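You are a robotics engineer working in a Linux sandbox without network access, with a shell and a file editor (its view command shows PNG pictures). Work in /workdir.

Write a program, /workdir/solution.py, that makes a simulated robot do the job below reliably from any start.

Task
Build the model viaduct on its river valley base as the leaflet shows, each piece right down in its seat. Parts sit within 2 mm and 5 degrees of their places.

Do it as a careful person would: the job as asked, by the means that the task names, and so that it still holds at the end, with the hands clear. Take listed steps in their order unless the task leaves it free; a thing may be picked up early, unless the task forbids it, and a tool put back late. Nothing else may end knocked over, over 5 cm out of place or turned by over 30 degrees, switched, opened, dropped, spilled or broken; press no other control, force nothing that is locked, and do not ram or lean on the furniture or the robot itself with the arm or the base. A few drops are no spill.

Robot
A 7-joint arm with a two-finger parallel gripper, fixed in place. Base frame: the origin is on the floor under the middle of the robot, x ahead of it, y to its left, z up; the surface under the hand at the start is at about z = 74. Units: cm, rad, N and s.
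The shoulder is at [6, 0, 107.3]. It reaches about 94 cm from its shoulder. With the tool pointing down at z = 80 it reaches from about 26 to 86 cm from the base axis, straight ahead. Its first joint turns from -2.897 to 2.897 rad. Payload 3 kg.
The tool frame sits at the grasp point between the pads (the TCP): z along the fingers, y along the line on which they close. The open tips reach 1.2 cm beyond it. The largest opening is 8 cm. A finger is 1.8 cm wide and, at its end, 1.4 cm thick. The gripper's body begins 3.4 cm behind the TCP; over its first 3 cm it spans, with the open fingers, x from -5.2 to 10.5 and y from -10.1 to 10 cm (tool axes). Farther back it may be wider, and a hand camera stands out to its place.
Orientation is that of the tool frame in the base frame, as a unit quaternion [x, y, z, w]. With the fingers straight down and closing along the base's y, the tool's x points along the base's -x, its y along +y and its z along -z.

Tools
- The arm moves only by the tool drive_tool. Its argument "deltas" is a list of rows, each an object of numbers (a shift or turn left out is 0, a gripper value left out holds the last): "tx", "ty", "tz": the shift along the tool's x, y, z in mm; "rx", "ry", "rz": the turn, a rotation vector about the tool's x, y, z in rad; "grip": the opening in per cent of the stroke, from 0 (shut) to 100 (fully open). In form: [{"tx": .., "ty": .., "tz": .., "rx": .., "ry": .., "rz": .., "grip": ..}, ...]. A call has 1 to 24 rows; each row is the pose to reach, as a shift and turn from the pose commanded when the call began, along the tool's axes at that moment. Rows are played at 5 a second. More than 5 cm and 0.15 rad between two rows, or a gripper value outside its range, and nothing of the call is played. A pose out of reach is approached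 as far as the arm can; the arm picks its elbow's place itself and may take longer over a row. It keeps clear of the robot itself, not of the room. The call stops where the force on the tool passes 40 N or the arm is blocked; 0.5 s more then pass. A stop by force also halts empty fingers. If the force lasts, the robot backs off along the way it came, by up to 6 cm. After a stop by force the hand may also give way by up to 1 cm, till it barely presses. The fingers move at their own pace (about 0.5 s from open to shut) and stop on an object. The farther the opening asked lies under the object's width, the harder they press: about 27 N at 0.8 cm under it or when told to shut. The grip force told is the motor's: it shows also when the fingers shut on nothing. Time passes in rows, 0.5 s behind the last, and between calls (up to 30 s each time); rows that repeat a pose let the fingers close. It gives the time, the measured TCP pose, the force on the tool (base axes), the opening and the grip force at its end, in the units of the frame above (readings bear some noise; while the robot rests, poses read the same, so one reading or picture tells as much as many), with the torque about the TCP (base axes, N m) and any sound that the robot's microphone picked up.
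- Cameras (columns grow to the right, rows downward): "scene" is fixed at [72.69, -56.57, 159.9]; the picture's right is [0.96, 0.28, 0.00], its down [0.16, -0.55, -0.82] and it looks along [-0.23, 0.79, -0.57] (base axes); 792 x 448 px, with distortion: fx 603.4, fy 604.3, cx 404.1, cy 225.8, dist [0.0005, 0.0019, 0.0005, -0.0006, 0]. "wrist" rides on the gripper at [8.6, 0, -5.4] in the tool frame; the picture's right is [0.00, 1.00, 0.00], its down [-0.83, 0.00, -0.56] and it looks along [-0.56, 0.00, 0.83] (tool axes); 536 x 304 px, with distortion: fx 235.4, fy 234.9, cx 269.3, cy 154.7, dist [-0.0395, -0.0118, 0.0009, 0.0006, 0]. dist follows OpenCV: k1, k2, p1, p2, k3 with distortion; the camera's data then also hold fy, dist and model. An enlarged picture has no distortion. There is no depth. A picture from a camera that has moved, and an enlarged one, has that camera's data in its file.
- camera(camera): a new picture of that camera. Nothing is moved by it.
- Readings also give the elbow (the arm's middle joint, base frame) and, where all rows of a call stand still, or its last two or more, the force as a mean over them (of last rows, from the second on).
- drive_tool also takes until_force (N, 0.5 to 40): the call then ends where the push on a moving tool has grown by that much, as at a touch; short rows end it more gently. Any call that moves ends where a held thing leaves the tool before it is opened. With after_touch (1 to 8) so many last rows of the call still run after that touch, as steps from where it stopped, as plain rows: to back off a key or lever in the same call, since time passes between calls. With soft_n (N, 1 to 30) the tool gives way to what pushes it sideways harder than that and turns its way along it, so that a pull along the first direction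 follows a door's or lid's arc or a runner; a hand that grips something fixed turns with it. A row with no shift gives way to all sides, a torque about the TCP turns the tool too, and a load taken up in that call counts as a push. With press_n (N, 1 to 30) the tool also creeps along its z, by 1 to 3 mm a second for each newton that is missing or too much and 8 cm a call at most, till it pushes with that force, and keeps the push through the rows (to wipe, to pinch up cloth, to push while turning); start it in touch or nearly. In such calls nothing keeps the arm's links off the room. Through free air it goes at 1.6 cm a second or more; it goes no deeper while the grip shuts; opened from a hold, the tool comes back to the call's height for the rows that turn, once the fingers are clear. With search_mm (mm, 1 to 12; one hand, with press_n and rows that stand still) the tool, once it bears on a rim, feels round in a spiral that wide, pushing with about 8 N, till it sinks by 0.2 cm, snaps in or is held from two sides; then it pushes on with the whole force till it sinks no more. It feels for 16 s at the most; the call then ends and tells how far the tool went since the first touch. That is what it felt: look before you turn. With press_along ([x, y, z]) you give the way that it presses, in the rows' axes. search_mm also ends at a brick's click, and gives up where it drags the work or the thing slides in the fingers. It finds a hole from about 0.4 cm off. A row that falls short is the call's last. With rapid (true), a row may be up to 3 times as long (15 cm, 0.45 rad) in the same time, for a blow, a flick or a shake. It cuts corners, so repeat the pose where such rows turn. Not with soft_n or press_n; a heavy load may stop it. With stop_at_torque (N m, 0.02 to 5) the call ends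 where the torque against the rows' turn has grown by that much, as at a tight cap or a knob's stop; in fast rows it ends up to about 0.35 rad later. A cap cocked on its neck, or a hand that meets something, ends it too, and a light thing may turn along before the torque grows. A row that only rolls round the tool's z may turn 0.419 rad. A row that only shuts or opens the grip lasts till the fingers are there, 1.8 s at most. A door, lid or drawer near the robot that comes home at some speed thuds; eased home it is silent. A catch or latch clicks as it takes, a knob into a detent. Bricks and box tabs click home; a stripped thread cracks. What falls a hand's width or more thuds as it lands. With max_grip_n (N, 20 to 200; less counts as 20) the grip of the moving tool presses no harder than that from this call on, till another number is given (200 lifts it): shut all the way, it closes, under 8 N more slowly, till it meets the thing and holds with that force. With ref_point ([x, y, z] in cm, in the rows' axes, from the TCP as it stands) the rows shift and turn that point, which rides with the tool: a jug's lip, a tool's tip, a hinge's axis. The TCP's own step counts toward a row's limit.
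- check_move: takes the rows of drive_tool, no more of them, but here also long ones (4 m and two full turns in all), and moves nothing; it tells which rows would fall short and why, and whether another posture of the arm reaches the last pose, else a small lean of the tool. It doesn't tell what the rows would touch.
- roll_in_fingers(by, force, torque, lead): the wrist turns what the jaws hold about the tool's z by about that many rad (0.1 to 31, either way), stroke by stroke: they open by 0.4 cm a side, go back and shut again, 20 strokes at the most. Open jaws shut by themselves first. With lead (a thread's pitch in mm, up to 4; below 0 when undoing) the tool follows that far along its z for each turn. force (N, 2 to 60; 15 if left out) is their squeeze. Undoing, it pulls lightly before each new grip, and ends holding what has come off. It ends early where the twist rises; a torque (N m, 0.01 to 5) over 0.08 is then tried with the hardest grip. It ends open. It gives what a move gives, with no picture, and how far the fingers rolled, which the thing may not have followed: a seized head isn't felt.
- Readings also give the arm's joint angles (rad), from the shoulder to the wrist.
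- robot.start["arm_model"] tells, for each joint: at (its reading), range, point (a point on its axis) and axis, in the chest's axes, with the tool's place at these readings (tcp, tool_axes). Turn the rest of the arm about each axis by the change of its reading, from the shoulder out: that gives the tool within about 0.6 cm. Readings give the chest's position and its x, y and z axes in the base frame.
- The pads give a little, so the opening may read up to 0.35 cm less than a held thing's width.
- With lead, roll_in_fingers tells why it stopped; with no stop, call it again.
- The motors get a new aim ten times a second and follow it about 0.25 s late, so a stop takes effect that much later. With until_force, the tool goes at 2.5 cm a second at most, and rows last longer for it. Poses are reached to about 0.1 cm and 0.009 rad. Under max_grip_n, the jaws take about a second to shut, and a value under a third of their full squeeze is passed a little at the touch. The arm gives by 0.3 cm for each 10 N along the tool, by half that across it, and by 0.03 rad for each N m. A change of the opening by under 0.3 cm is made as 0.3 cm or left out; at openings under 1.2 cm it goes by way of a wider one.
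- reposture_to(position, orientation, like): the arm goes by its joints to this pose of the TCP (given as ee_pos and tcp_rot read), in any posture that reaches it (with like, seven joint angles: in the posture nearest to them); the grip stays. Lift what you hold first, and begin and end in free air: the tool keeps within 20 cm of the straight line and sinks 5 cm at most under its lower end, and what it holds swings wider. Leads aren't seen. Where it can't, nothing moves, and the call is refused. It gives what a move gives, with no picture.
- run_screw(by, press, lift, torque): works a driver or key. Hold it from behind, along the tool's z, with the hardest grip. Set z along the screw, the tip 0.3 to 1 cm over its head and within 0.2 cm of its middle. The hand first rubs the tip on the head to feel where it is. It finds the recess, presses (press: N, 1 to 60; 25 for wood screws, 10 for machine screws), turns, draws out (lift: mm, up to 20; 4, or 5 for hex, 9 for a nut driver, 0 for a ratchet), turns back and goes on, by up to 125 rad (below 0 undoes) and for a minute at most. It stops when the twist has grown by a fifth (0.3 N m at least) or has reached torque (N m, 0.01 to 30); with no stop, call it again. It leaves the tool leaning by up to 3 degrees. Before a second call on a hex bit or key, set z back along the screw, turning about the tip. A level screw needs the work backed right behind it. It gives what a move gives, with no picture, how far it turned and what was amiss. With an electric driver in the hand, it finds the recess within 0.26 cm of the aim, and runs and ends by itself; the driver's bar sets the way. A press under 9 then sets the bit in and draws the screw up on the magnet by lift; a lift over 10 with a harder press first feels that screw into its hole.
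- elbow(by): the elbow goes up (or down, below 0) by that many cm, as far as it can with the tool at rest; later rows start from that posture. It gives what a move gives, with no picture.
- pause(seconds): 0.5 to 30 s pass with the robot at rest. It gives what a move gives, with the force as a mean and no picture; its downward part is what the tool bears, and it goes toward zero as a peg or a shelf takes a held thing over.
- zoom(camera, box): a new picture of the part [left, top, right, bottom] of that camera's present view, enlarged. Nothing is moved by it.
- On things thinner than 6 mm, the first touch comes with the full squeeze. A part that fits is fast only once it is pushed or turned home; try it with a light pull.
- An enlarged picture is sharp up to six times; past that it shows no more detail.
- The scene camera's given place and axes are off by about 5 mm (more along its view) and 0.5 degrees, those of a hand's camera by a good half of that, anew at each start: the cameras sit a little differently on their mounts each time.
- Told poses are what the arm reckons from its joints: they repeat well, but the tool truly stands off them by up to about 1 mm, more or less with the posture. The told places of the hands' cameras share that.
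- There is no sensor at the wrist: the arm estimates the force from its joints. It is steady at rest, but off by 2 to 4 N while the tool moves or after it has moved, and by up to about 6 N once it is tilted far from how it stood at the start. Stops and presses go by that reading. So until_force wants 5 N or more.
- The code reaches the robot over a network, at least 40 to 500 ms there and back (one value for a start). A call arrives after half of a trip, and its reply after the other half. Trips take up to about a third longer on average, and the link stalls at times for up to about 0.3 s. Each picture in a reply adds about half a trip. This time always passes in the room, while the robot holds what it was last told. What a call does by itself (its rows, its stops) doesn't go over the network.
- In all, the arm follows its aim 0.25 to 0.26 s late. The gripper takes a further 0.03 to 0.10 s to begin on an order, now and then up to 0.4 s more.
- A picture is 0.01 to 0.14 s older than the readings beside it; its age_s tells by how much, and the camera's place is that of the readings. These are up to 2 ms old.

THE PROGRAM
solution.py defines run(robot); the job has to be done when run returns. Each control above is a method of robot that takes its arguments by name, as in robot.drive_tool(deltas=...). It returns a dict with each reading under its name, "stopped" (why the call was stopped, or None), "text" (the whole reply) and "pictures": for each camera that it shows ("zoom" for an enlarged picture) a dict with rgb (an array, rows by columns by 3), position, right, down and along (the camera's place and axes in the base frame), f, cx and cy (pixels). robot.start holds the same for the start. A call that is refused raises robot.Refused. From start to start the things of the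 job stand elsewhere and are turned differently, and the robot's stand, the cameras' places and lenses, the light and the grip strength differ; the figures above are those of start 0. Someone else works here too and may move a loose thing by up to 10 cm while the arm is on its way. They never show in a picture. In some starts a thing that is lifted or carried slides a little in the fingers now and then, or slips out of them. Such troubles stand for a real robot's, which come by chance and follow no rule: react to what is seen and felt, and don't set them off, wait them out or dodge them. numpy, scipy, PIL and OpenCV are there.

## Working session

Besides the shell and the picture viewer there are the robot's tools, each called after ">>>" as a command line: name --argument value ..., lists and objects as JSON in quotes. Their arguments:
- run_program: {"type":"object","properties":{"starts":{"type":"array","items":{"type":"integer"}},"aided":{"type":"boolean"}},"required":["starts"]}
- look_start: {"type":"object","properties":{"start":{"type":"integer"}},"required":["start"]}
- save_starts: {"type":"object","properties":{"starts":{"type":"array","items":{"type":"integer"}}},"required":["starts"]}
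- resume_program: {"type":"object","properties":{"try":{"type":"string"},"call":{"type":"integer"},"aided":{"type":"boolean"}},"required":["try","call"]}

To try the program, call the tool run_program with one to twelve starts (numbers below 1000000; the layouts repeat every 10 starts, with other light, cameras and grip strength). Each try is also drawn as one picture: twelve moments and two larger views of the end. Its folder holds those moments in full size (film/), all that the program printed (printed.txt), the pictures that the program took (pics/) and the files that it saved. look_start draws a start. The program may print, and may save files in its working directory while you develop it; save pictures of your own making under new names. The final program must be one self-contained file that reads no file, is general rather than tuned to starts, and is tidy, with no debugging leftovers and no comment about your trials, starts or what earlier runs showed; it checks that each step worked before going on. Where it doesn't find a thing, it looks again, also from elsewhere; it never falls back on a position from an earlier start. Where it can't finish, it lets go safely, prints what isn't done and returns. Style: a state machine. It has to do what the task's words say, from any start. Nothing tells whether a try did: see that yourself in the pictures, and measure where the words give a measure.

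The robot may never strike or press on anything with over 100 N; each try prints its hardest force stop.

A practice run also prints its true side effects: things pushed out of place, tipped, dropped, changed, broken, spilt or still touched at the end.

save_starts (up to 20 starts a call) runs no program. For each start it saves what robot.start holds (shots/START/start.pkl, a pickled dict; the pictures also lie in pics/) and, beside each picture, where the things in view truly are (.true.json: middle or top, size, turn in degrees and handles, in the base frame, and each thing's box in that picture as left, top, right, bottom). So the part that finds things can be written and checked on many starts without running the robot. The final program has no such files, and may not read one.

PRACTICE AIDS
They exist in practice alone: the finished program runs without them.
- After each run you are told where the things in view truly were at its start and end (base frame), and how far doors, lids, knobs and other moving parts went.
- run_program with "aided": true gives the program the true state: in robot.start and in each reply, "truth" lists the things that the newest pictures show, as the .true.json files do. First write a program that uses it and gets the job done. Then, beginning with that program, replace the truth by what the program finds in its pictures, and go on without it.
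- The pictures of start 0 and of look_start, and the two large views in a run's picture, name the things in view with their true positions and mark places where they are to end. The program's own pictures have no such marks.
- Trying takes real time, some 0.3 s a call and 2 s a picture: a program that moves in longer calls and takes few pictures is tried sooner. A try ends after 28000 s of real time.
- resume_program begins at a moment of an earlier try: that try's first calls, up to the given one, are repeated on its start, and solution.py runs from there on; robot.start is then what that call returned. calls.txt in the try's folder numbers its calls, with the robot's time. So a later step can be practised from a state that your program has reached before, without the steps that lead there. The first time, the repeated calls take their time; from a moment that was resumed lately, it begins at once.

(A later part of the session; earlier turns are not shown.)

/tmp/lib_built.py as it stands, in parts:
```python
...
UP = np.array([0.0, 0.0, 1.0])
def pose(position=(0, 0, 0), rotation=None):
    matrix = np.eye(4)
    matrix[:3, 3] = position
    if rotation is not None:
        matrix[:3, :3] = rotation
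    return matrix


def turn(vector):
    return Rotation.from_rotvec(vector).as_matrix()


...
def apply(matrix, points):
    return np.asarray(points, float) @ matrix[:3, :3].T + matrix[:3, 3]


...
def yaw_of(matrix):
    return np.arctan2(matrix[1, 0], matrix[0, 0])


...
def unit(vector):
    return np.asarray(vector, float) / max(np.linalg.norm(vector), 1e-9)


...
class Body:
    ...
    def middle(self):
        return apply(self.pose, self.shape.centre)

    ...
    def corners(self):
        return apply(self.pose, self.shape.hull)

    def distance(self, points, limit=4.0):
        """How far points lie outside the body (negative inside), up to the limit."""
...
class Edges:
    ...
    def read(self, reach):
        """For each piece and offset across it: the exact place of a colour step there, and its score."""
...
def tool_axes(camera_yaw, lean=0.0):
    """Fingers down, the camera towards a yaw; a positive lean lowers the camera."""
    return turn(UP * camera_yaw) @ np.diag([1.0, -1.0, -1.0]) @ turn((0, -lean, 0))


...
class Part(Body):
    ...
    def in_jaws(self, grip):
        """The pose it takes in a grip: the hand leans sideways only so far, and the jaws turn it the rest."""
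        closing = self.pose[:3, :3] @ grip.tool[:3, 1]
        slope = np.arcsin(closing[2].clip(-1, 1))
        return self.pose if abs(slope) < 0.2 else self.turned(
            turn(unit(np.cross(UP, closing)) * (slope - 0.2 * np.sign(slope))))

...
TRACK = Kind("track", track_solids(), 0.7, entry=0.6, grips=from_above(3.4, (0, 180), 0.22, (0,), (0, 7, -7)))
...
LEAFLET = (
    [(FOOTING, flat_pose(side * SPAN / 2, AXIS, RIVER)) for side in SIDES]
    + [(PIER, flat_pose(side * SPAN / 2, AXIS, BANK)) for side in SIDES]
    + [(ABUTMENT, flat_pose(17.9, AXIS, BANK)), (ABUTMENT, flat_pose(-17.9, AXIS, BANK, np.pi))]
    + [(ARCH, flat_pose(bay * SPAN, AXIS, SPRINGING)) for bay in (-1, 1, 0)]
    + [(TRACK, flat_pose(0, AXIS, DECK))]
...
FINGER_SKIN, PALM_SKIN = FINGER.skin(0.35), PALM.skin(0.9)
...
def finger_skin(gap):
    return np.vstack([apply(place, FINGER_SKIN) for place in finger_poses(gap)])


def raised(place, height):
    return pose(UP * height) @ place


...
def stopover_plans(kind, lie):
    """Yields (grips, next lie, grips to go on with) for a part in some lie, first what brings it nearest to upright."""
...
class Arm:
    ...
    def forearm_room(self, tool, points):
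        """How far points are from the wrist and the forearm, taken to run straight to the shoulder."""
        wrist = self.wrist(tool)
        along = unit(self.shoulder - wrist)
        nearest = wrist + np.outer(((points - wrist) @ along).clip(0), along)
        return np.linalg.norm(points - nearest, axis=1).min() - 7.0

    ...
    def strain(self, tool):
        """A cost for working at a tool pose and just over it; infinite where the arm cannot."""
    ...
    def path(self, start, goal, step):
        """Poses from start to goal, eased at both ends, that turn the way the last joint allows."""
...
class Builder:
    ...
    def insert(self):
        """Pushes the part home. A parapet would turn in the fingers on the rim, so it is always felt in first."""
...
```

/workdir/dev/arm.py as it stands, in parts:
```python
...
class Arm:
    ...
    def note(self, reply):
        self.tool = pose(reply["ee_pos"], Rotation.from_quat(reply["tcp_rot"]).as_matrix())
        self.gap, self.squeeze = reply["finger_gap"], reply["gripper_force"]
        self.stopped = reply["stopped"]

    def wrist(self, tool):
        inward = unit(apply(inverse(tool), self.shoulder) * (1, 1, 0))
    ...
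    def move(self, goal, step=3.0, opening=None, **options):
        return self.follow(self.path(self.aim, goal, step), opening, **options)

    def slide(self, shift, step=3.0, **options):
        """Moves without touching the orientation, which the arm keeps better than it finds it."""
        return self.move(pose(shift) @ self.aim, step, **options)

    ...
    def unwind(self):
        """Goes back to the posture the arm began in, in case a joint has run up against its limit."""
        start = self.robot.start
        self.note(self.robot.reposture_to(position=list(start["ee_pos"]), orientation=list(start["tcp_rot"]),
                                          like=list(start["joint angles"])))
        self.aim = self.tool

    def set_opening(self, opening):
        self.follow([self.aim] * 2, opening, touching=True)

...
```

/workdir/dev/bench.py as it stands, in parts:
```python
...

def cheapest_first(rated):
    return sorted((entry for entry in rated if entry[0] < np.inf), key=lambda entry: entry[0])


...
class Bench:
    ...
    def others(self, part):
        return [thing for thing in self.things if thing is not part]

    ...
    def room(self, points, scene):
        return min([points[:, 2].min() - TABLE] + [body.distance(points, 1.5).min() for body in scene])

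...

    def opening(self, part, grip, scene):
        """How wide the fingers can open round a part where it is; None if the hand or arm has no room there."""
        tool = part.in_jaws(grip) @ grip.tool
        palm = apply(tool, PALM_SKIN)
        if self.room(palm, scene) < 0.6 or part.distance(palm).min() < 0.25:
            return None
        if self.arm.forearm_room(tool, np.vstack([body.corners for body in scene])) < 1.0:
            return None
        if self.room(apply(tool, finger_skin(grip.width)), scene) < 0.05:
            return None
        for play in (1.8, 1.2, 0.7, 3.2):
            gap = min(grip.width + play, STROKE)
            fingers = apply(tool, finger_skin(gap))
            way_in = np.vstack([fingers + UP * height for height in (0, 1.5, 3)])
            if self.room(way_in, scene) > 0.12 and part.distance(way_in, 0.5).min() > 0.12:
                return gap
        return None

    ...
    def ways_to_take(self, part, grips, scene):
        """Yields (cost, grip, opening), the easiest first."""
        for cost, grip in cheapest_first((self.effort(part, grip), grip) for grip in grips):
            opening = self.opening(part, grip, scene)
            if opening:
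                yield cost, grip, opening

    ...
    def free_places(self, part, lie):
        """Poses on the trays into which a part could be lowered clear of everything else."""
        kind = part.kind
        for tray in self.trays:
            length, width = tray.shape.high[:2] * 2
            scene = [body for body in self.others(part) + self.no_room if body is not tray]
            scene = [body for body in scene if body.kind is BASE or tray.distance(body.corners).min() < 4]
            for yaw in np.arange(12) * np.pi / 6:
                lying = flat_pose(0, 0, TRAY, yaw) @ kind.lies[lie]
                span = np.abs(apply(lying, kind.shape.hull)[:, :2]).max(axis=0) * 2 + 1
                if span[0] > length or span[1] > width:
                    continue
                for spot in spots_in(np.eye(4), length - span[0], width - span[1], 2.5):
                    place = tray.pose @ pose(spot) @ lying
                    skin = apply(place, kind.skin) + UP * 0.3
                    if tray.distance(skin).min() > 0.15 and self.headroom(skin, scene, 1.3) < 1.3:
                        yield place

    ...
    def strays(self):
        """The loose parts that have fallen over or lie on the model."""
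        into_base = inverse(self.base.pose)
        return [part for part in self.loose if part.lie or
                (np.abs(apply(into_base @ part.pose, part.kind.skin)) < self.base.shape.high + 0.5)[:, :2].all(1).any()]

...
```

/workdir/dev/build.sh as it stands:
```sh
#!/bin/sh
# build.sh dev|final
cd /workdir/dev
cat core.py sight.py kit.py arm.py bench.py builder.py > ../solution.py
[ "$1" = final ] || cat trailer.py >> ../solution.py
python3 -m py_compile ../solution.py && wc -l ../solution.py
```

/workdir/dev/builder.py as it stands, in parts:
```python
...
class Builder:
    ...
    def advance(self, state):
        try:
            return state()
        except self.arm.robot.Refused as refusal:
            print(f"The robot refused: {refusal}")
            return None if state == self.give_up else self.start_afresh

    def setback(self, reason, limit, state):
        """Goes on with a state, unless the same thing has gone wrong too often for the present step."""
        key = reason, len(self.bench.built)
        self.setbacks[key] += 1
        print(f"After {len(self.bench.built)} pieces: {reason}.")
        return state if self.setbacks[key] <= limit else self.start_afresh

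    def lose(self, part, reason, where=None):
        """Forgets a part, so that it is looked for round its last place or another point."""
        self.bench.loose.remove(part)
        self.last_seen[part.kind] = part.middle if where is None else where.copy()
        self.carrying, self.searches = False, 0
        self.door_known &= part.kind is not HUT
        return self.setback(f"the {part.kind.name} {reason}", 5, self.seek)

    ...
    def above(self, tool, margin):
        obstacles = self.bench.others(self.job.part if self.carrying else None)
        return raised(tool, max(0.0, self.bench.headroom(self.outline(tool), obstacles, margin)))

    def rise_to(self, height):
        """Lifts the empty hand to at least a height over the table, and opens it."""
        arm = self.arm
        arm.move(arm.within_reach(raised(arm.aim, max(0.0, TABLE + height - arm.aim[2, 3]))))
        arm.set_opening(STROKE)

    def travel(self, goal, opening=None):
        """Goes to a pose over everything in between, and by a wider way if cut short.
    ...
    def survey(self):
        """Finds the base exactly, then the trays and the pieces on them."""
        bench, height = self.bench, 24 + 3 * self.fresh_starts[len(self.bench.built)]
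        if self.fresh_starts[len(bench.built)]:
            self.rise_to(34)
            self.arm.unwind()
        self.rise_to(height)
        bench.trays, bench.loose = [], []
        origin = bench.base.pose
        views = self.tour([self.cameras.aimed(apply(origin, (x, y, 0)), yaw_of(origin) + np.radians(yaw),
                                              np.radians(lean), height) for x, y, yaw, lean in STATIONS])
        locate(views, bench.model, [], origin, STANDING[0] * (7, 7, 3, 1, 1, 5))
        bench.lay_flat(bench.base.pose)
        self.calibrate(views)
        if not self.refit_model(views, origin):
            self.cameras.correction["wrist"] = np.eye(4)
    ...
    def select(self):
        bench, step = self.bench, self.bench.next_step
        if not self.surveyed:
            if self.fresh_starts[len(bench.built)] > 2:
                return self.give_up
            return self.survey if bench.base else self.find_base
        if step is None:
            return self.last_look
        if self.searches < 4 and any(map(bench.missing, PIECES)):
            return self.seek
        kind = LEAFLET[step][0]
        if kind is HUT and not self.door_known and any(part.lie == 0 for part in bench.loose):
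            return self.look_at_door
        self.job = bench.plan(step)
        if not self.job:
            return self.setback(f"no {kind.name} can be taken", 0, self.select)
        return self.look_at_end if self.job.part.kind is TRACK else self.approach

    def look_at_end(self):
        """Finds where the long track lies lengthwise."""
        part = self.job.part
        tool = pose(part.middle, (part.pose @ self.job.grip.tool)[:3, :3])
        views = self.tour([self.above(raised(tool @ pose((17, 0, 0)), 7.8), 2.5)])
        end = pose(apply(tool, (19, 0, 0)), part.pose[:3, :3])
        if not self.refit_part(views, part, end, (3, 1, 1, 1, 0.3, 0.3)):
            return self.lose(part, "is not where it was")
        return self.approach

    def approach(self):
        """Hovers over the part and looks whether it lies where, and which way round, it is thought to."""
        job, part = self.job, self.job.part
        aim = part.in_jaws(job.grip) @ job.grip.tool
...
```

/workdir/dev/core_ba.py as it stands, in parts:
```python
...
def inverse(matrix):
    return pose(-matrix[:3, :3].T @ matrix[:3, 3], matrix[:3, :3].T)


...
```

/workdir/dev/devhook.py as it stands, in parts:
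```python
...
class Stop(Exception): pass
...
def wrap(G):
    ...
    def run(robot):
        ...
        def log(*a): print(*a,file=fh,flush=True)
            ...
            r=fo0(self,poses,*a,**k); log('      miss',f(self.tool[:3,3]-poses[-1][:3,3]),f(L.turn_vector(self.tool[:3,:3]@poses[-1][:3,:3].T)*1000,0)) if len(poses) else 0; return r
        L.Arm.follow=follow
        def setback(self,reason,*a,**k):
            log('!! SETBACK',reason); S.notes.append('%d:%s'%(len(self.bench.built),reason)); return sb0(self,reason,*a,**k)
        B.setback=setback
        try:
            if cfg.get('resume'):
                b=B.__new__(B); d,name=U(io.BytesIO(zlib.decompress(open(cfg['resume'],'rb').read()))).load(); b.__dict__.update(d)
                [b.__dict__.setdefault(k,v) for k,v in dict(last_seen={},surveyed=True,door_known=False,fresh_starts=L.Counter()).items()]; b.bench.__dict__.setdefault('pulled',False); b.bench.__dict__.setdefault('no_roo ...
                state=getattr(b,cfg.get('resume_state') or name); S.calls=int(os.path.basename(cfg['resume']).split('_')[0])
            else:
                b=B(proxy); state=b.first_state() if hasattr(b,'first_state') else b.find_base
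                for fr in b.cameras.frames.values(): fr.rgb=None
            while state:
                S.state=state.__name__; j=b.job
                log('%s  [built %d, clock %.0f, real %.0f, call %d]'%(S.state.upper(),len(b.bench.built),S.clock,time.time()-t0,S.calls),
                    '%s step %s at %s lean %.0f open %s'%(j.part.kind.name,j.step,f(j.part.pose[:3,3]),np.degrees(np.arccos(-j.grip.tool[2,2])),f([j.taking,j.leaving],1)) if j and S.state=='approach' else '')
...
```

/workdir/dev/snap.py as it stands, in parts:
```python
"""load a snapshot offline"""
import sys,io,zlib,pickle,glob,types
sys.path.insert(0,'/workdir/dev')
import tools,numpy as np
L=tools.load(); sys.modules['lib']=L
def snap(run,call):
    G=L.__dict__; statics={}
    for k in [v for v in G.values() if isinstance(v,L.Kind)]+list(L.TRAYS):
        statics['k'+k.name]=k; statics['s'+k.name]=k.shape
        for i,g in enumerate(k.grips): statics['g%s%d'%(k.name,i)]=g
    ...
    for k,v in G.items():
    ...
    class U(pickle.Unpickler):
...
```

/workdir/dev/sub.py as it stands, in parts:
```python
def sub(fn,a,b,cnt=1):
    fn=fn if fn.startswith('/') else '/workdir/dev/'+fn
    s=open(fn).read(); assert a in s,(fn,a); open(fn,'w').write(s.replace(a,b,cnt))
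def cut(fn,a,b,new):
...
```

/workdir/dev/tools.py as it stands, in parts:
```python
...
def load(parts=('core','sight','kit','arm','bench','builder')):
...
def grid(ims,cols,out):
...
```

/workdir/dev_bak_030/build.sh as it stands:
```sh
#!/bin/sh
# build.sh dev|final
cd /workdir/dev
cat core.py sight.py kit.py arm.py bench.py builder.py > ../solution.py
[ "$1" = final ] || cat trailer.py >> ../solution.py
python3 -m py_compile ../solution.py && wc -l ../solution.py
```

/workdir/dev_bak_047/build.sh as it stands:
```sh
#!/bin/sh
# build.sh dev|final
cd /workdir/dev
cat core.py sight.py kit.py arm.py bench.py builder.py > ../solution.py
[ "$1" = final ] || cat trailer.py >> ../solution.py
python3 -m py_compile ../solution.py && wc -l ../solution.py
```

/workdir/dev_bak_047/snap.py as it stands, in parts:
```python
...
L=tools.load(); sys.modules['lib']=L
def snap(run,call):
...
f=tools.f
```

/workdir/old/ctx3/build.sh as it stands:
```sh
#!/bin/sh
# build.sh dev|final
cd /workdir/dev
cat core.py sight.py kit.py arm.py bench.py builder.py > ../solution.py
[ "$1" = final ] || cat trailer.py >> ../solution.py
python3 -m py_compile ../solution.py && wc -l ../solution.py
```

```bash
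cd /workdir; cp -r dev dev_bak_048; cat dev/sub.py; python3 - <<'E'
import sys; sys.path.insert(0,'/workdir/dev')
from sub import *
import os; os.chdir('/workdir/dev')
sub('bench.py','''    def opening(self, part, grip, scene):
        """How wide the fingers can open round a part where it is; None if the hand or arm has no room there."""
        tool = part.in_jaws(grip) @ grip.tool
        palm = apply(tool, PALM_SKIN)
        if self.room(palm, scene) < 0.6 or part.distance(palm).min() < 0.25:
            return None
        if self.arm.forearm_room(tool, np.vstack([body.corners for body in scene])) < 1.0:
            return None
        if self.room(apply(tool, finger_skin(grip.width)), scene) < 0.05:
            return None
''','''    def fits(self, tool, gap, part, scene):
        """Whether the arm and the hand have room at a tool pose, with only the fingers near a part."""
        palm = apply(tool, PALM_SKIN)
        return (self.room(palm, scene) > 0.6 and part.distance(palm).min() > 0.25
                and self.arm.forearm_room(tool, np.vstack([body.corners for body in scene])) > 1.0
                and self.room(apply(tool, finger_skin(gap)), scene) > 0.05)

    def opening(self, part, grip, scene):
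        """How wide the fingers can open round a part where it is; None if the hand or arm has no room there."""
        tool = part.in_jaws(grip) @ grip.tool
        if not self.fits(tool, grip.width, part, scene):
            return None
''')
open('bench.py','a').write('''
    def behind(self, part, shift, scene):
        """The easiest tool pose from which the shut jaws can push a part along, or None."""
        centre, tips = apply(part.pose, part.shape.centroid), finger_skin(0)
        centre[2] = min(centre[2], part.corners[:, 2].min() + 2.5) + 0.9
        tools = [pose(centre, tool_axes(yaw, lean)) for yaw, lean in product(COMPASS, (0, 0.35, -0.35))]
        for _, tool in cheapest_first((self.arm.strain(tool) + 20 * (1 + tool[2, 2]), tool) for tool in tools):
            while part.distance(np.vstack([apply(raised(tool, rise), tips) for rise in (0, 3, 6)])).min() < 0.4:
                tool = pose(-0.2 * unit(shift)) @ tool
            way = [raised(tool, 3)] + [pose(shift * share) @ tool for share in (0, 0.4, 0.8, 1.15)]
            moved = [part] * 2 + [Part(part.kind, pose(shift * share) @ part.pose) for share in (0.4, 0.8, 1.15)]
            if all(self.arm.strain(place) < np.inf and self.fits(place, 0.3, at, scene) for place, at in zip(way, moved)):
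                return tool
        return None

    def to_open(self, step):
        """A push that brings a part to where it can be taken, as (part, tool pose, shift), or None.

        It never leads outwards from the base and the trays, where the table may end."""
        rim = ConvexHull(np.vstack([body.corners[:, :2] for body in [self.base] + self.trays])).equations
        parts = [part for part in self.loose if part.kind is LEAFLET[step][0] or part in self.strays()]
        for length, part, yaw in product((2, 4, 7), parts, COMPASS):
            shift, scene = turn(UP * yaw)[:, 0] * length, self.others(part)
            moved = Part(part.kind, pose(shift) @ part.pose)
            before, after = ((rim @ np.r_[body.middle[:2], 1]).max() for body in (part, moved))
            swept = np.vstack([apply(part.pose, part.kind.skin) + shift * share for share in (0.3, 0.6, 1.2)])
            if after < max(before, -2.0) and self.room(swept + UP * 0.35, scene) > 0.05:
                tool = self.behind(part, shift, scene)
                if tool is not None and any(any(self.ways_to_take(moved, grips, scene))
                                            for grips, _, _ in stopover_plans(part.kind, part.lie)):
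                    return part, tool, shift
        return None
''')
sub('bench.py','''def cheapest_first(rated):''','''COMPASS = np.arange(12) * np.pi / 6


def cheapest_first(rated):''')
sub('bench.py','for yaw in np.arange(12) * np.pi / 6:','for yaw in COMPASS:')
E
head -12 dev/bench.py; sh dev/build.sh dev; cat > /tmp/p.py <<'E'
import sys,os,time
sys.path.insert(0,'/workdir/dev')
from snap import *
for s in sys.argv[1:]:
    run='048_start'+s if s.isdigit() else s
    call=int(sorted(x for x in os.listdir(f'/workdir/runs/{run}/snap') if 'select' in x)[-1][:4])
    b=snap(run,call); B=b.bench; t=time.time(); r=B.to_open(B.next_step)
    print(run,call,'%.1fs'%(time.time()-t),r and (r[0].kind.name,f(r[0].middle,1),'tool',f(r[1][:3,3],1),'yaw %.0f lean %.0f'%(np.degrees(L.yaw_of(r[1])),np.degrees(np.arccos(-r[1][2,2]))),'shift',f(r[2],1),'base frame',f(B.base.pose[:3,:3].T@r[2],1)))
E
python3 /tmp/p.py 101 102 105 107 110
```

```text
def sub(fn,a,b,cnt=1):
    fn=fn if fn.startswith('/') else '/workdir/dev/'+fn
    s=open(fn).read(); assert a in s,(fn,a); open(fn,'w').write(s.replace(a,b,cnt))
def cut(fn,a,b,new):
    fn='/workdir/dev/'+fn; s=open(fn).read(); i=s.index(a); j=s.index(b,i) if b else len(s); open(fn,'w').write(s[:i]+new+s[j:])


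# ---------------------------------------------------------------- the bench, and planning


COMPASS = np.arange(12) * np.pi / 6


def cheapest_first(rated):
    return sorted((entry for entry in rated if entry[0] < np.inf), key=lambda entry: entry[0])


2088 ../solution.py
048_start101 248 0.1s None
048_start102 49 1.0s ('pier footing', '[49.2 27.6 76.1]', 'tool', '[45.7 27.7 77.0]', 'yaw -150 lean 0', 'shift', '[2.0 0.0 0.0]', 'base frame', '[1.5 1.3 0.0]')
048_start105 49 1.0s ('pier footing', '[41.9 57.5 77.0]', 'tool', '[47.6 60.4 77.9]', 'yaw -120 lean 0', 'shift', '[-1.7 -1.0 0.0]', 'base frame', '[-0.7 -1.9 0.0]')
048_start107 182 2.2s ('abutment', '[70.6 33.3 76.9]', 'tool', '[65.2 34.4 77.5]', 'yaw -150 lean 0', 'shift', '[2.0 0.0 0.0]', 'base frame', '[1.5 1.3 0.0]')
048_start110 132 0.3s None
```

```bash
cd /workdir; cat > /tmp/p2.py <<'E'
import sys,os,time
sys.path.insert(0,'/workdir/dev')
from snap import *
from scipy.spatial import ConvexHull
for s in sys.argv[1:]:
    run='048_start'+s if s.isdigit() else s
    call=int(sorted(x for x in os.listdir(f'/workdir/runs/{run}/snap') if 'select' in x)[-1][:4])
    b=snap(run,call); B=b.bench; step=B.next_step
    rim = ConvexHull(np.vstack([body.corners[:, :2] for body in [B.base] + B.trays])).equations
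    for part in [p for p in B.loose if p.kind is L.LEAFLET[step][0]]:
      print(run,part.kind.name,f(L.inverse(B.base.pose)@np.r_[part.middle,1],1),'yaw',np.degrees(L.yaw_of(L.inverse(B.base.pose)@part.pose)).round(),'built',list(B.built))
      for yaw in L.COMPASS:
        out=[]
        for length in (2,4,7):
            shift,scene=L.turn(L.UP*yaw)[:,0]*length,B.others(part); moved=L.Part(part.kind,L.pose(shift)@part.pose)
            before, after = ((rim @ np.r_[body.middle[:2], 1]).max() for body in (part, moved))
            swept = np.vstack([L.apply(part.pose, part.kind.skin) + shift * share for share in (0.3, 0.6, 1.2)])
            out.append(''.join([' R'[int(after<max(before,-2))],' S'[int(B.room(swept+L.UP*.35,scene)>.05)],' H'[B.behind(part,shift,scene) is not None],' T'[any(any(B.ways_to_take(moved,g,scene)) for g,_,_ in L.stopover_plans(part.kind,part.lie))]]))
        print('  %4.0f base %4.0f'%(np.degrees(yaw),(np.degrees(yaw-L.yaw_of(B.base.pose))+180)%360-180),out)
E
python3 /tmp/p2.py 101 110
```

```text
048_start101 arch [-34.1 -0.3 3.9 1.0] yaw 176.0 built [0, 1, 2, 3, 4, 5, 6]
     0 base   50 ['RS  ', 'RS  ', ' S  ']
    30 base   80 ['RS  ', 'RS  ', ' S  ']
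    60 base  110 ['RS  ', 'RS  ', ' S  ']
    90 base  140 ['RS  ', 'RS  ', ' S  ']
   120 base  170 ['RS  ', 'RS  ', ' S  ']
   150 base -160 ['RS T', 'RS T', 'RS T']
   180 base -130 ['RS T', 'RS T', 'RS T']
   210 base -100 ['RS T', 'RS T', 'RS T']
   240 base  -70 ['RS T', 'RS T', 'RS T']
   270 base  -40 ['RS T', 'RS T', 'RS T']
   300 base  -10 ['RS T', 'RS T', 'R   ']
   330 base   20 ['RS  ', 'RS  ', 'R   ']
048_start110 abutment [-16.8 6.6 5.9 1.0] yaw 160.0 built [0, 1, 2, 3, 4]
     0 base   52 [' SH ', ' S  ', ' S T']
    30 base   82 [' SH ', ' S T', ' S  ']
    60 base  112 [' S T', ' S  ', ' S  ']
    90 base  142 [' S T', ' S T', ' S  ']
   120 base  172 [' S T', '   T', '   T']
   150 base -158 ['R  T', 'R  T', 'R  T']
   180 base -128 ['R HT', 'R HT', 'R  T']
   210 base  -98 ['R   ', 'R  T', 'R  T']
   240 base  -68 ['R   ', 'R  T', 'R  T']
   270 base  -38 ['R   ', 'R  T', 'R  T']
   300 base   -8 ['RS  ', 'R  T', 'R  T']
   330 base   22 [' SH ', '  HT', '  HT']
```

```bash
cd /workdir; python3 - <<'E'
import sys; sys.path.insert(0,'/workdir/dev')
from sub import *
cut('bench.py','    def behind(self',None,'''    def behind(self, part, shift, scene):
        """The easiest tool pose from which the shut jaws can push a part along, or None."""
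        centre = apply(part.pose, part.shape.centroid)
        centre[2] = min(centre[2], part.corners[:, 2].min() + 2.5) + 0.9
        tools = [pose(centre, tool_axes(yaw, lean)) for yaw, lean in product(COMPASS, (0, 0.35, -0.35))]
        for _, tool in cheapest_first((self.arm.strain(tool) + 20 * (1 + tool[2, 2]), tool) for tool in tools):
            while min(part.distance(apply(tool, finger_skin(0)) + UP * rise).min() for rise in (0, 3, 6)) < 0.4:
                tool = pose(-0.2 * unit(shift)) @ tool
            moves = [pose(shift * share) for share in (0, 0.35, 0.7, 1)]
            if all(self.arm.strain(move @ tool) < np.inf
                   and self.fits(move @ tool, 0.3, Part(part.kind, move @ part.pose), scene) for move in moves):
                return tool
        return None

    def into_the_open(self, step):
        """A push that brings a hemmed-in part to where it can be taken, as (part, tool pose, shift), or None.

        It never leads outwards from the base and the trays, where the table may end."""
        rim = ConvexHull(np.vstack([body.corners[:, :2] for body in [self.base] + self.trays])).equations
        parts = [part for part in self.loose if part.kind is LEAFLET[step][0]] + self.strays()
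        for length, part, yaw in product((4, 7, 2.5), parts, COMPASS):
            shift, scene = turn(UP * yaw)[:, 0] * length, self.others(part)
            moved = Part(part.kind, pose(0.75 * shift) @ part.pose)
            before, after = ((rim @ np.r_[body.middle[:2], 1]).max() for body in (part, moved))
            swept = np.vstack([apply(part.pose, part.kind.skin) + shift * share for share in (0.3, 0.6, 1)])
            if after < max(before, -2.0) and self.room(swept + UP * 0.35, scene) > 0.05:
                tool = self.behind(part, shift, scene)
                if tool is not None and any(any(self.ways_to_take(moved, grips, scene))
                                            for grips, _, _ in stopover_plans(part.kind, part.lie)):
                    return part, tool, shift
        return None
''')
sub('bench.py','''planning


COMPASS''','''planning

COMPASS''')
sub('builder.py','''        if not self.job:
            return self.setback(f"no {kind.name} can be taken", 0, self.select)
        return self.look_at_end if self.job.part.kind is TRACK else self.approach
''','''        if not self.job:
            return self.push_free
        return self.look_at_end if self.job.part.kind is TRACK else self.approach

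    def push_free(self):
        """Pushes a part for which the hand has no room into the open, with the jaws shut."""
        arm, step = self.arm, self.bench.next_step
        push = self.bench.into_the_open(step)
        if not push:
            return self.setback(f"no {LEAFLET[step][0].name} can be taken", 0, self.select)
        part, tool, shift = push
        if self.travel(self.above(tool, 1.8), 0) and arm.move(tool, 0.65, until_force=8):
            arm.slide(shift, 0.5, until_force=8)
            arm.slide(-0.4 * unit(shift))
        arm.move(self.above(arm.aim, 1.8), 1.5)
        return self.lose(part, "had to be pushed free", part.middle + shift)
''')
sub('builder.py','''        except self.arm.robot.Refused as refusal:
            print(f"The robot refused: {refusal}")
''','''        except (self.arm.robot.Refused, ValueError) as error:
            print(f"Cannot {state.__name__.replace('_', ' ')}: {error}")
''')
sub('builder.py','''        if self.fresh_starts[len(bench.built)]:
            self.rise_to(34)
            self.arm.unwind()
        self.rise_to(height)
''','''        self.rise_to(height)
''')
sub('builder.py','''        bench, step = self.bench, self.bench.next_step
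        if not self.surveyed:
''','''        bench, step = self.bench, self.bench.next_step
        if self.arm.wound_up:
            self.rise_to(34)
            self.arm.unwind()
        if not self.surveyed:
''')
sub('arm.py','''        self.stopped = reply["stopped"]
''','''        self.stopped = reply["stopped"]
        self.wound_up = np.abs(reply["joint angles"])[[0, 2, 4]].max() > 2.5 or abs(reply["joint angles"][2]) > 1.6
''')
E
grep -n "unwind" -A6 dev/arm.py; cat dev/hk_home.py; cat dev/cfg.sh
```

```text
227:    def unwind(self):
228-        """Goes back to the posture the arm began in, in case a joint has run up against its limit."""
229-        start = self.robot.start
230-        self.note(self.robot.reposture_to(position=list(start["ee_pos"]), orientation=list(start["tcp_rot"]),
231-                                          like=list(start["joint angles"])))
232-        self.aim = self.tool
233-
"""dev-only: in a resumed run, robot.start is the moment of resuming"""
def before(L,b,state,S,log,cfg):
    st=type(b.arm.robot).start
    st['ee_pos']=[21.88, 44.33, 108.18]; st['tcp_rot']=[0.0, 1.0, 0.0, 0.0]; st['joint angles']=[1.216, -0.237, 0.01, 2.306, 0.002, 1.073, 1.223]
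#!/bin/sh
# cfg.sh [RUN SNAP] [extra json]
if [ $# -ge 2 ]; then R="\"resume\":\"$(ls /workdir/runs/$1/snap/$(printf %04d $2)_*.pkl | head -1)\","; X=$3; else R=""; X=$1; fi
echo "{${R}${X:+$X,}\"overlay\":0,\"record\":1,\"joints\":1,\"max_setbacks\":14}" > /workdir/dev/cfg.json; cat /workdir/dev/cfg.json; sh /workdir/dev/build.sh dev
```

```bash
cd /workdir; python3 - <<'E'
import sys; sys.path.insert(0,'/workdir/dev')
from sub import *
sub('builder.py','''        if self.arm.wound_up:
            self.rise_to(34)
            self.arm.unwind()
        if not self.surveyed:
            if self.fresh_starts[len(bench.built)] > 2:
                return self.give_up
            return self.survey if bench.base else self.find_base
''','''        if self.fresh_starts[len(bench.built)] > 2 and not self.surveyed:
            return self.give_up
        if self.arm.wound_up:
            self.rise_to(34)
            self.arm.unwind()
        if not self.surveyed:
            return self.survey if bench.base else self.find_base
''')
sub('arm.py','''        self.wound_up = np.abs(reply["joint angles"])[[0, 2, 4]].max() > 2.5 or abs(reply["joint angles"][2]) > 1.6
''','''        self.wound_up = (np.abs(reply["joint angles"][::2]) > (2.5, 1.6, 2.0, 2.8)).any()
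''')
sub('arm.py','''Goes back to the posture the arm began in, in case a joint has run up against its limit.''','''Goes back to the posture the arm began in, before a joint runs up against its limit.''')
sub('devhook.py',"b.bench.__dict__.setdefault('pulled',False);","b.arm.__dict__.setdefault('wound_up',False); b.bench.__dict__.setdefault('pulled',False);")
E
python3 - <<'E'
import pickle,re,glob,numpy as np
st=pickle.load(open(sorted(glob.glob('/workdir/shots/*/start.pkl'))[0],'rb')); print(st['arm_model']['range'])
for f in sorted(glob.glob('/workdir/runs/043_*/log.txt')):
    J=np.array([[float(x) for x in m.split()] for m in re.findall(r' J\[(.*?)\]',open(f).read())]); print(J[:,6].min(),J[:,6].max(),end=' | ')
print()
print([np.round(pickle.load(open(f,'rb'))['joint angles'],1).tolist() for f in sorted(glob.glob('/workdir/shots/*/start.pkl'))[:10]])
E
sh dev/build.sh dev; python3 /tmp/p.py 102 105 107
```

```text
[[-2.86234, 2.86234], [-1.72788, 1.72788], [-2.86234, 2.86234], [0.10472, 3.03687], [-2.86234, 2.86234], [-0.57596, 3.12414], [-3.64774, 2.07694]]
-1.9 1.6 | -2.4 1.6 | -1.7 1.6 | -1.7 1.6 | -1.5 1.7 | -1.5 1.6 | -1.3 1.6 | -1.8 1.5 | -1.7 1.6 | -2.3 1.7 | -2.5 1.5 | -1.8 1.5 | 
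[[1.2, -0.2, 0.0, 2.3, 0.0, 1.1, 1.2], [0.8, -0.1, 0.0, 2.4, 0.0, 0.9, 0.8], [0.9, -0.3, 0.8, 2.6, 0.3, 0.8, 1.5], [0.6, -0.2, 1.2, 2.2, 0.2, 1.0, 1.6], [0.3, -0.3, 0.0, 2.6, 0.0, 0.8, 0.3], [0.5, -0.3, 0.0, 2.5, 0.0, 1.0, 0.5], [1.0, -0.1, 0.0, 2.3, 0.0, 0.9, 1.0], [1.2, -0.5, 0.5, 2.7, 0.3, 0.9, 1.5], [1.2, -0.4, 0.0, 2.5, 0.0, 1.1, 1.2], [1.1, -0.4, 0.6, 2.6, 0.3, 0.8, 1.4]]
2101 ../solution.pyTraceback (most recent call last):
  File "/tmp/p.py", line 7, in <module>
    b=snap(run,call); B=b.bench; t=time.time(); r=B.to_open(B.next_step)
                                                  ^^^^^^^^^
AttributeError: 'Bench' object has no attribute 'to_open'
```

```bash
cd /workdir; python3 - <<'E'
import sys; sys.path.insert(0,'/workdir/dev')
from sub import *
sub('arm.py','''(np.abs(reply["joint angles"][::2]) > (2.5, 1.6, 2.0, 2.8)).any()''','''(np.abs(reply["joint angles"])[[0, 2, 4]] > (2.5, 1.6, 2.0)).any()''')
cut('arm.py','    def unwind(self):','    def set_opening','''    def unwind(self):
        """Goes back to where the arm began, with the elbow straight up, before a joint runs against its limit."""
        start = self.robot.start
        like = np.multiply(start["joint angles"], (1, 1, 0, 1, 0, 1, 1)).tolist()
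        self.note(self.robot.reposture_to(position=list(start["ee_pos"]), orientation=list(start["tcp_rot"]), like=like))
        self.aim = self.tool

''')
E
sed -i 's/to_open/into_the_open/' /tmp/p.py; sh dev/build.sh dev; awk 'length>120' solution.py; python3 /tmp/p.py 102 105 107; sh dev/cfg.sh 048_start102 49 '"stop_built":2,"hook":"hk_home"'
```

```text
2101 ../solution.py
        self.note(self.robot.reposture_to(position=list(start["ee_pos"]), orientation=list(start["tcp_rot"]), like=like))
048_start102 49 1.3s ('pier footing', '[49.2 27.6 76.1]', 'tool', '[51.1 30.5 77.0]', 'yaw -150 lean 0', 'shift', '[-3.5 -6.1 0.0]', 'base frame', '[1.3 -6.9 0.0]')
048_start105 49 0.0s ('pier footing', '[41.9 57.5 77.0]', 'tool', '[37.8 57.3 77.9]', 'yaw -120 lean 0', 'shift', '[4.0 0.0 0.0]', 'base frame', '[3.1 2.6 0.0]')
048_start107 182 2.0s ('abutment', '[70.6 33.3 76.9]', 'tool', '[65.2 34.4 77.5]', 'yaw -150 lean 0', 'shift', '[4.0 0.0 0.0]', 'base frame', '[3.1 2.6 0.0]')
{"resume":"/workdir/runs/048_start102/snap/0049_select.pkl","stop_built":2,"hook":"hk_home","overlay":0,"record":1,"joints":1,"max_setbacks":14}
2101 ../solution.py
```

```bash
cd /workdir; python3 - <<'E'
import sys; sys.path.insert(0,'/workdir/dev')
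from sub import *
sub('arm.py','''        start = self.robot.start
        like = np.multiply(start["joint angles"], (1, 1, 0, 1, 0, 1, 1)).tolist()
        self.note(self.robot.reposture_to(position=list(start["ee_pos"]), orientation=list(start["tcp_rot"]), like=like))
''','''        start = self.robot.start
        self.note(self.robot.reposture_to(position=list(start["ee_pos"]), orientation=list(start["tcp_rot"]),
                                          like=np.multiply(start["joint angles"], (1, 1, 0, 1, 0, 1, 1)).tolist()))
''')
sub('bench.py','product((4, 7, 2.5), parts','product((4, 2.5, 7), parts')
sub('bench.py','''            before, after = ((rim @ np.r_[body.middle[:2], 1]).max() for body in (part, moved))
''','''            before, after = ((rim @ np.r_[point[:2], 1]).max() for point in (part.middle, part.middle + shift))
''')
sub('bench.py','max(before, -2.0)','max(before, -3.0)')
E
sh dev/build.sh dev;python3 /tmp/p.py 102 105 107
```

```text
2101 ../solution.py
048_start102 49 1.1s ('pier footing', '[49.2 27.6 76.1]', 'tool', '[45.7 27.7 77.0]', 'yaw -150 lean 0', 'shift', '[2.5 0.0 0.0]', 'base frame', '[1.9 1.6 0.0]')
048_start105 49 0.0s ('pier footing', '[41.9 57.5 77.0]', 'tool', '[37.8 57.3 77.9]', 'yaw -120 lean 0', 'shift', '[4.0 0.0 0.0]', 'base frame', '[3.1 2.6 0.0]')
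048_start107 182 1.9s ('abutment', '[70.6 33.3 76.9]', 'tool', '[65.2 34.4 77.5]', 'yaw -150 lean 0', 'shift', '[4.0 0.0 0.0]', 'base frame', '[3.1 2.6 0.0]')
```

>>> resume_program --try "048_start102" --call 49

```text
start 102: the program ran to its end; ended at 249 s after 66 calls; force stops 0; side effects: none; picture: runs/049_start102/film.png
truly, at the start (base frame, cm): river valley base middle [44.6, 60.1, 76.2], turned -41.0 degrees; pier footing middle [50.1, 22.7, 76.1], turned -42.0 degrees; viaduct pier middle [58.5, 28.9, 77.6], turned -42.0 degrees; viaduct abutment middle [64.6, 36.9, 81.9], turned -42.0 degrees; pier footing middle [54.7, 18.5, 76.1], turned -42.0 degrees; viaduct pier middle [64.4, 23.5, 77.6], turned -42.0 degrees; viaduct abutment middle [71.4, 30.7, 81.9], turned -42.0 degrees; viaduct arch middle [6.4, 68.5, 77.9], turned -40.0 degrees; viaduct arch middle [13.1, 76.4, 77.9], turned -40.0 degrees; viaduct arch middle [19.9, 84.4, 77.9], turned -40.0 degrees; ballasted track middle [29.4, 42.0, 75.2], turned -39.0 degrees; brick parapet middle [21.7, 54.9, 76.0], turned -39.0 degrees; brick parapet middle [32.6, 46.1, 76.0], turned -39.0 degrees; brick parapet middle [43.5, 37.3, 76.0], turned -39.0 degrees; brick parapet middle [24.0, 57.7, 76.0], turned -39.0 degrees; brick parapet middle [34.9, 48.9, 76.0], turned -39.0 degrees
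truly, at the end (base frame, cm): river valley base middle [44.6, 60.1, 76.2], turned -41.0 degrees; pier footing middle [41.8, 65.1, 76.9], turned -41.0 degrees; viaduct pier middle [58.5, 28.9, 77.6], turned -42.0 degrees; viaduct abutment middle [64.6, 36.9, 81.9], turned -42.0 degrees; pier footing middle [50.0, 58.0, 76.9], turned -41.0 degrees; viaduct pier middle [64.4, 23.5, 77.6], turned -42.0 degrees; viaduct abutment middle [71.4, 30.7, 81.9], turned -42.0 degrees; viaduct arch middle [6.4, 68.5, 77.9], turned -40.0 degrees; viaduct arch middle [13.1, 76.4, 77.9], turned -40.0 degrees; viaduct arch middle [19.9, 84.4, 77.9], turned -40.0 degrees; ballasted track middle [29.4, 42.0, 75.2], turned -39.0 degrees; brick parapet middle [21.7, 54.9, 76.0], turned -39.0 degrees; brick parapet middle [32.6, 46.1, 76.0], turned -39.0 degrees; brick parapet middle [43.5, 37.3, 76.0], turned -39.0 degrees; brick parapet middle [24.0, 57.7, 76.0], turned -39.0 degrees; brick parapet middle [34.9, 48.9, 76.0], turned -39.0 degrees
built 2 calls 115 clock 249 real 210 1:the pier footing had to be pushed free
```

```bash
cd /workdir; python3 dev/q.py 049_start102 PUSH_FREE 14; sh dev/cfg.sh 048_start105 49 '"stop_built":2,"hook":"hk_home"'
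```

```text
PUSH_FREE b1 
   #50 n=24  -> [46.65 27.86 96.03] yaw-142.3 lean0.4 F[0.3 -2.9 -1.5] gap0/34  
   #51 n=9  -> [45.70 27.78 80.99] yaw-150.0 lean0.1 F[-2.5 -2.1 0.5] gap0/34  
   #52 n=8 uf8 -> [45.67 27.79 76.99] yaw-150.0 lean0.1 F[-3.5 -0.6 -1.0] gap0/35  
   #53 n=7 uf8 -> [48.18 27.76 77.00] yaw-149.9 lean0.1 F[-0.4 -3.3 2.0] gap0/34  
   #54 n=1  -> [47.81 27.75 76.97] yaw-149.9 lean0.2 F[0.7 -2.5 1.4] gap0/34  
   #55 n=4  -> [47.82 27.75 81.01] yaw-149.9 lean0.2 F[-1.9 -2.5 -1.8] gap0/34  
!! SETBACK the pier footing had to be pushed free
SEEK b1 
   #56 n=7  -> [47.81 27.74 95.04] yaw-150.0 lean0.1 F[-0.1 0.2 -1.7] gap0/34  
   #57 n=2  -> [47.80 27.75 95.04] yaw-149.9 lean0.1 F[-0.1 -0.6 -0.3] gap8.02/0  
   #58 n=12  -> [43.18 31.30 96.02] yaw155.9 lean0.2 F[-0.7 -1.3 -0.1] gap8.02/0  
   #60 n=20  -> [49.46 18.50 95.98] yaw-103.8 lean0.3 F[-1.0 -0.9 1.6] gap8.02/0  
   #62 n=18  -> [60.71 25.34 95.98] yaw-13.9 lean0.2 F[-4.5 -1.7 -0.3] gap8.02/0  
{"resume":"/workdir/runs/048_start105/snap/0049_select.pkl","stop_built":2,"hook":"hk_home","overlay":0,"record":1,"joints":1,"max_setbacks":14}
2101 ../solution.py
```

>>> resume_program --try "048_start105" --call 49

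```text
start 105: the program ran to its end; ended at 284 s after 66 calls; force stops 0; side effects: none; picture: runs/050_start105/film.png
truly, at the start (base frame, cm): river valley base middle [45.1, 57.9, 76.2], turned -40.0 degrees; pier footing middle [51.9, 25.2, 76.1], turned -46.0 degrees; viaduct pier middle [60.7, 31.0, 77.6], turned -46.0 degrees; viaduct abutment middle [67.3, 38.5, 81.9], turned -46.0 degrees; pier footing middle [56.2, 20.8, 76.1], turned -46.0 degrees; viaduct pier middle [66.2, 25.3, 77.6], turned -46.0 degrees; viaduct abutment middle [73.7, 32.0, 81.9], turned -46.0 degrees; viaduct arch middle [7.0, 73.6, 77.9], turned -54.0 degrees; viaduct arch middle [15.3, 79.7, 77.9], turned -54.0 degrees; viaduct arch middle [23.7, 85.9, 77.9], turned -54.0 degrees; ballasted track middle [28.0, 43.3, 75.2], turned -46.0 degrees; brick parapet middle [21.9, 57.0, 76.0], turned -46.0 degrees; brick parapet middle [31.7, 47.0, 76.0], turned -46.0 degrees; brick parapet middle [41.5, 37.0, 76.0], turned -46.0 degrees; brick parapet middle [24.5, 59.5, 76.0], turned -46.0 degrees; brick parapet middle [34.3, 49.5, 76.0], turned -46.0 degrees
truly, at the end (base frame, cm): river valley base middle [45.1, 57.9, 76.2], turned -40.0 degrees; pier footing middle [50.5, 56.0, 76.9], turned -40.0 degrees; viaduct pier middle [60.7, 31.0, 77.6], turned -46.0 degrees; viaduct abutment middle [67.3, 38.5, 81.9], turned -46.0 degrees; pier footing middle [42.2, 62.9, 76.9], turned -39.0 degrees; viaduct pier middle [66.2, 25.3, 77.6], turned -46.0 degrees; viaduct abutment middle [73.7, 32.0, 81.9], turned -46.0 degrees; viaduct arch middle [7.0, 73.6, 77.9], turned -54.0 degrees; viaduct arch middle [15.3, 79.7, 77.9], turned -54.0 degrees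; viaduct arch middle [23.7, 85.9, 77.9], turned -54.0 degrees; ballasted track middle [28.0, 43.3, 75.2], turned -46.0 degrees; brick parapet middle [21.9, 57.0, 76.0], turned -46.0 degrees; brick parapet middle [31.7, 47.0, 76.0], turned -46.0 degrees; brick parapet middle [41.5, 37.0, 76.0], turned -46.0 degrees; brick parapet middle [24.5, 59.5, 76.0], turned -46.0 degrees; brick parapet middle [34.3, 49.5, 76.0], turned -46.0 degrees
built 2 calls 115 clock 283 real 234 1:the pier footing had to be pushed free
```

```bash
cd /workdir; sh dev/cfg.sh 048_start107 182 '"stop_built":6,"hook":"hk_home"'
```

```text
{"resume":"/workdir/runs/048_start107/snap/0182_select.pkl","stop_built":6,"hook":"hk_home","overlay":0,"record":1,"joints":1,"max_setbacks":14}
2101 ../solution.py
```

>>> resume_program --try "048_start107" --call 182

```text
start 107: the program ran to its end; ended at 543 s after 65 calls; force stops 0; side effects: none; picture: runs/051_start107/film.png
truly, at the start (base frame, cm): river valley base middle [45.9, 58.3, 76.2], turned -40.0 degrees; pier footing middle [52.1, 25.2, 76.1], turned -45.0 degrees; viaduct pier middle [60.8, 31.1, 77.6], turned -45.0 degrees; viaduct abutment middle [67.3, 38.7, 81.9], turned -45.0 degrees; pier footing middle [56.5, 20.9, 76.1], turned -45.0 degrees; viaduct pier middle [66.5, 25.5, 77.6], turned -45.0 degrees; viaduct abutment middle [73.8, 32.2, 81.9], turned -45.0 degrees; viaduct arch middle [7.5, 69.0, 77.9], turned -47.0 degrees; viaduct arch middle [15.1, 76.1, 77.9], turned -47.0 degrees; viaduct arch middle [22.7, 83.2, 77.9], turned -47.0 degrees; ballasted track middle [29.9, 41.8, 75.2], turned -44.0 degrees; brick parapet middle [23.4, 55.2, 76.0], turned -44.0 degrees; brick parapet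 middle [33.5, 45.5, 76.0], turned -44.0 degrees; brick parapet middle [43.6, 35.8, 76.0], turned -44.0 degrees; brick parapet middle [25.9, 57.8, 76.0], turned -44.0 degrees; brick parapet middle [36.0, 48.1, 76.0], turned -44.0 degrees
truly, at the end (base frame, cm): river valley base middle [45.9, 58.3, 76.2], turned -40.0 degrees; pier footing middle [51.3, 56.4, 76.9], turned -40.0 degrees; viaduct pier middle [43.0, 63.3, 80.6], turned -40.0 degrees; viaduct abutment middle [33.9, 70.9, 84.9], turned 140.0 degrees; pier footing middle [43.0, 63.3, 76.9], turned -40.0 degrees; viaduct pier middle [51.4, 56.4, 80.6], turned -40.0 degrees; viaduct abutment middle [60.5, 48.8, 84.9], turned -40.0 degrees; viaduct arch middle [7.5, 69.0, 77.9], turned -47.0 degrees; viaduct arch middle [15.1, 76.1, 77.9], turned -47.0 degrees; viaduct arch middle [60.4, 28.8, 77.9], turned -75.0 degrees; ballasted track middle [29.9, 41.8, 75.2], turned -44.0 degrees; brick parapet middle [23.4, 55.2, 76.0], turned -44.0 degrees; brick parapet middle [33.5, 45.5, 76.0], turned -44.0 degrees; brick parapet middle [43.6, 35.8, 76.0], turned -44.0 degrees; brick parapet middle [25.9, 57.8, 76.0], turned -44.0 degrees; brick parapet middle [36.0, 48.1, 76.0], turned -44.0 degrees
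built 6 calls 247 clock 542 real 312 5:the abutment had to be pushed free; 5:the abutment had to be pushed free
```

```bash
cd /workdir; for s in 101 103 109; do echo == $s; grep -E "^   S[0-9]|^   search|^SEEK|SETBACK" runs/048_start$s/log.txt | cut -c1-150 | tail -16; done; cat dev/rs.py dev/rv.py
```

```text
== 101
   S117
   search arch spots=0 views=4 (161.7s): 
!! SETBACK the arch slipped out
SEEK  [built 7, clock 539, real 1420, call 212] 
   S147
   search arch spots=0 views=3 (72.9s): 
SEEK  [built 7, clock 557, real 1520, call 220] 
   S153
   search arch spots=0 views=4 (59.6s): 
SEEK  [built 7, clock 597, real 1631, call 230] 
   S159
   search arch spots=0 views=3 (31.9s): 
SEEK  [built 7, clock 642, real 1711, call 238] 
   S168
   search arch spots=0 views=4 (85.5s): 
!! SETBACK no arch can be taken
== 103
   S148
   search arch spots=0 views=3 (69.1s): [17.21 72.00 77.17]53.7TILT87
!! SETBACK the arch slipped out
SEEK  [built 8, clock 654, real 1421, call 292] 
   S179
   search arch spots=0 views=3 (95.4s): 
SEEK  [built 8, clock 671, real 1551, call 300] 
   S187
   search arch spots=0 views=4 (66.7s): 
SEEK  [built 8, clock 721, real 1679, call 310] 
   S192
   search arch spots=0 views=3 (32.4s): 
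SEEK  [built 8, clock 768, real 1767, call 318] 
   S202
   search arch spots=0 views=4 (76.9s): 
!! SETBACK no arch can be taken
== 109
!! SETBACK the abutment slipped out
SEEK  [built 5, clock 303, real 663, call 160] 
   S098
   search abutment spots=0 views=3 (62.4s): 
SEEK  [built 5, clock 318, real 747, call 168] 
   S108
   search abutment spots=0 views=4 (169.0s): 
   S109
   search parapet spots=0 views=4 (66.8s): [34.74 49.00 75.51]-43.0TILT111
SEEK  [built 5, clock 364, real 1038, call 178] 
   S117
   search abutment spots=0 views=3 (95.0s): 
SEEK  [built 5, clock 408, real 1185, call 186] 
   S124
   search abutment spots=0 views=4 (208.9s): 
!! SETBACK no abutment can be taken
"""rs.py RUN:k ... re-run recorded searches offline"""
import sys,glob,time,pickle,zlib; sys.path.insert(0,'/workdir/dev')
from snap import *
K=tools.kinds(L); ims=[]
for a in sys.argv[1:]:
    run,n=a.split(':'); p=glob.glob('/workdir/runs/%s/dbg/%03d_search.pkl'%(run,int(n)))[0]
    r=pickle.loads(zlib.decompress(open(p,'rb').read())); views=[tools.unslim(L,v) for v in r['views']]
    scene=[L.Part(K[n],p) for n,p,g in r['scene'] if not g]; kind=K[r['kind']]
    B=L.Bench(None); B.base=scene[0]; B.trays=[s for s in scene if s.kind in L.TRAYS]; i=scene.index(B.trays[0]); B.built=dict(enumerate(scene[1:i])); B.loose=scene[i+len(B.trays):]
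    g=r['ground']
    if isinstance(g,dict):
        sp=np.vstack(list(g.values())); g=((sp.min(0)+sp.max(0))/2,np.ptp(sp[:,0])/2)
    t=time.time(); res=L.search(views,kind,scene,B.places_to_fall(kind,*g),1,tilt=0.05)
    print(a,kind.name,f(g[0],0),'r%.0f %.0fs'%(g[1],time.time()-t),'was',[f(p[:3,3],1) for n,p,x in r['scene'] if x],'now',[(f(p.middle,1),p.lie,'%.0f'%np.degrees(np.arccos(min(1,p.up[2]))),'q%.2f'%L.locate(views,[p],scene,p.pose,np.full(6,.001))) for p in res],flush=True)
    ims+=[tools.overlay(L,v,scene+res,1,res,a) for v in views[:3]]
tools.grid(ims,3,'/tmp/w.png')
# rv.py RUN n[:view] ... : raw views of records, with wire of the group
import sys; sys.path.insert(0,'/workdir/dev')
import tools, numpy as np, cv2, glob
L=tools.load(); ims=[]
for a in sys.argv[2:]:
    n,_,k=a.partition(':')
    views,scene,group,r=tools.record(L,glob.glob('/workdir/runs/%s/dbg/%03d*.pkl'%(sys.argv[1],int(n)))[0])
    im=views[int(k or 0)].rgb.astype(np.uint8).copy(); cv2.putText(im,a,(4,14),cv2.FONT_HERSHEY_SIMPLEX,.5,(255,255,0),1,cv2.LINE_AA); ims.append(im)
tools.grid(ims,2,'/tmp/w.png')
```

```bash
cd /workdir; python3 - <<'E'
import sys; sys.path.insert(0,'/workdir/dev')
import tools, numpy as np, cv2, glob, pickle, zlib
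L=tools.load(); ims=[]
for run,ns in (('048_start101',(117,168)),('048_start103',(179,187)),('048_start109',(98,))):
  for n in ns:
    r=pickle.loads(zlib.decompress(open(f'/workdir/runs/{run}/dbg/{n:03d}_search.pkl','rb').read()))
    for v in r['views'][:3]:
        im=v['rgb'].copy(); cv2.putText(im,f'{run[-3:]}:{n}',(4,14),cv2.FONT_HERSHEY_SIMPLEX,.5,(255,255,0),1,cv2.LINE_AA); ims.append(im)
tools.grid(ims,3,'/tmp/w.png')
E
```

```text
(no output)
```

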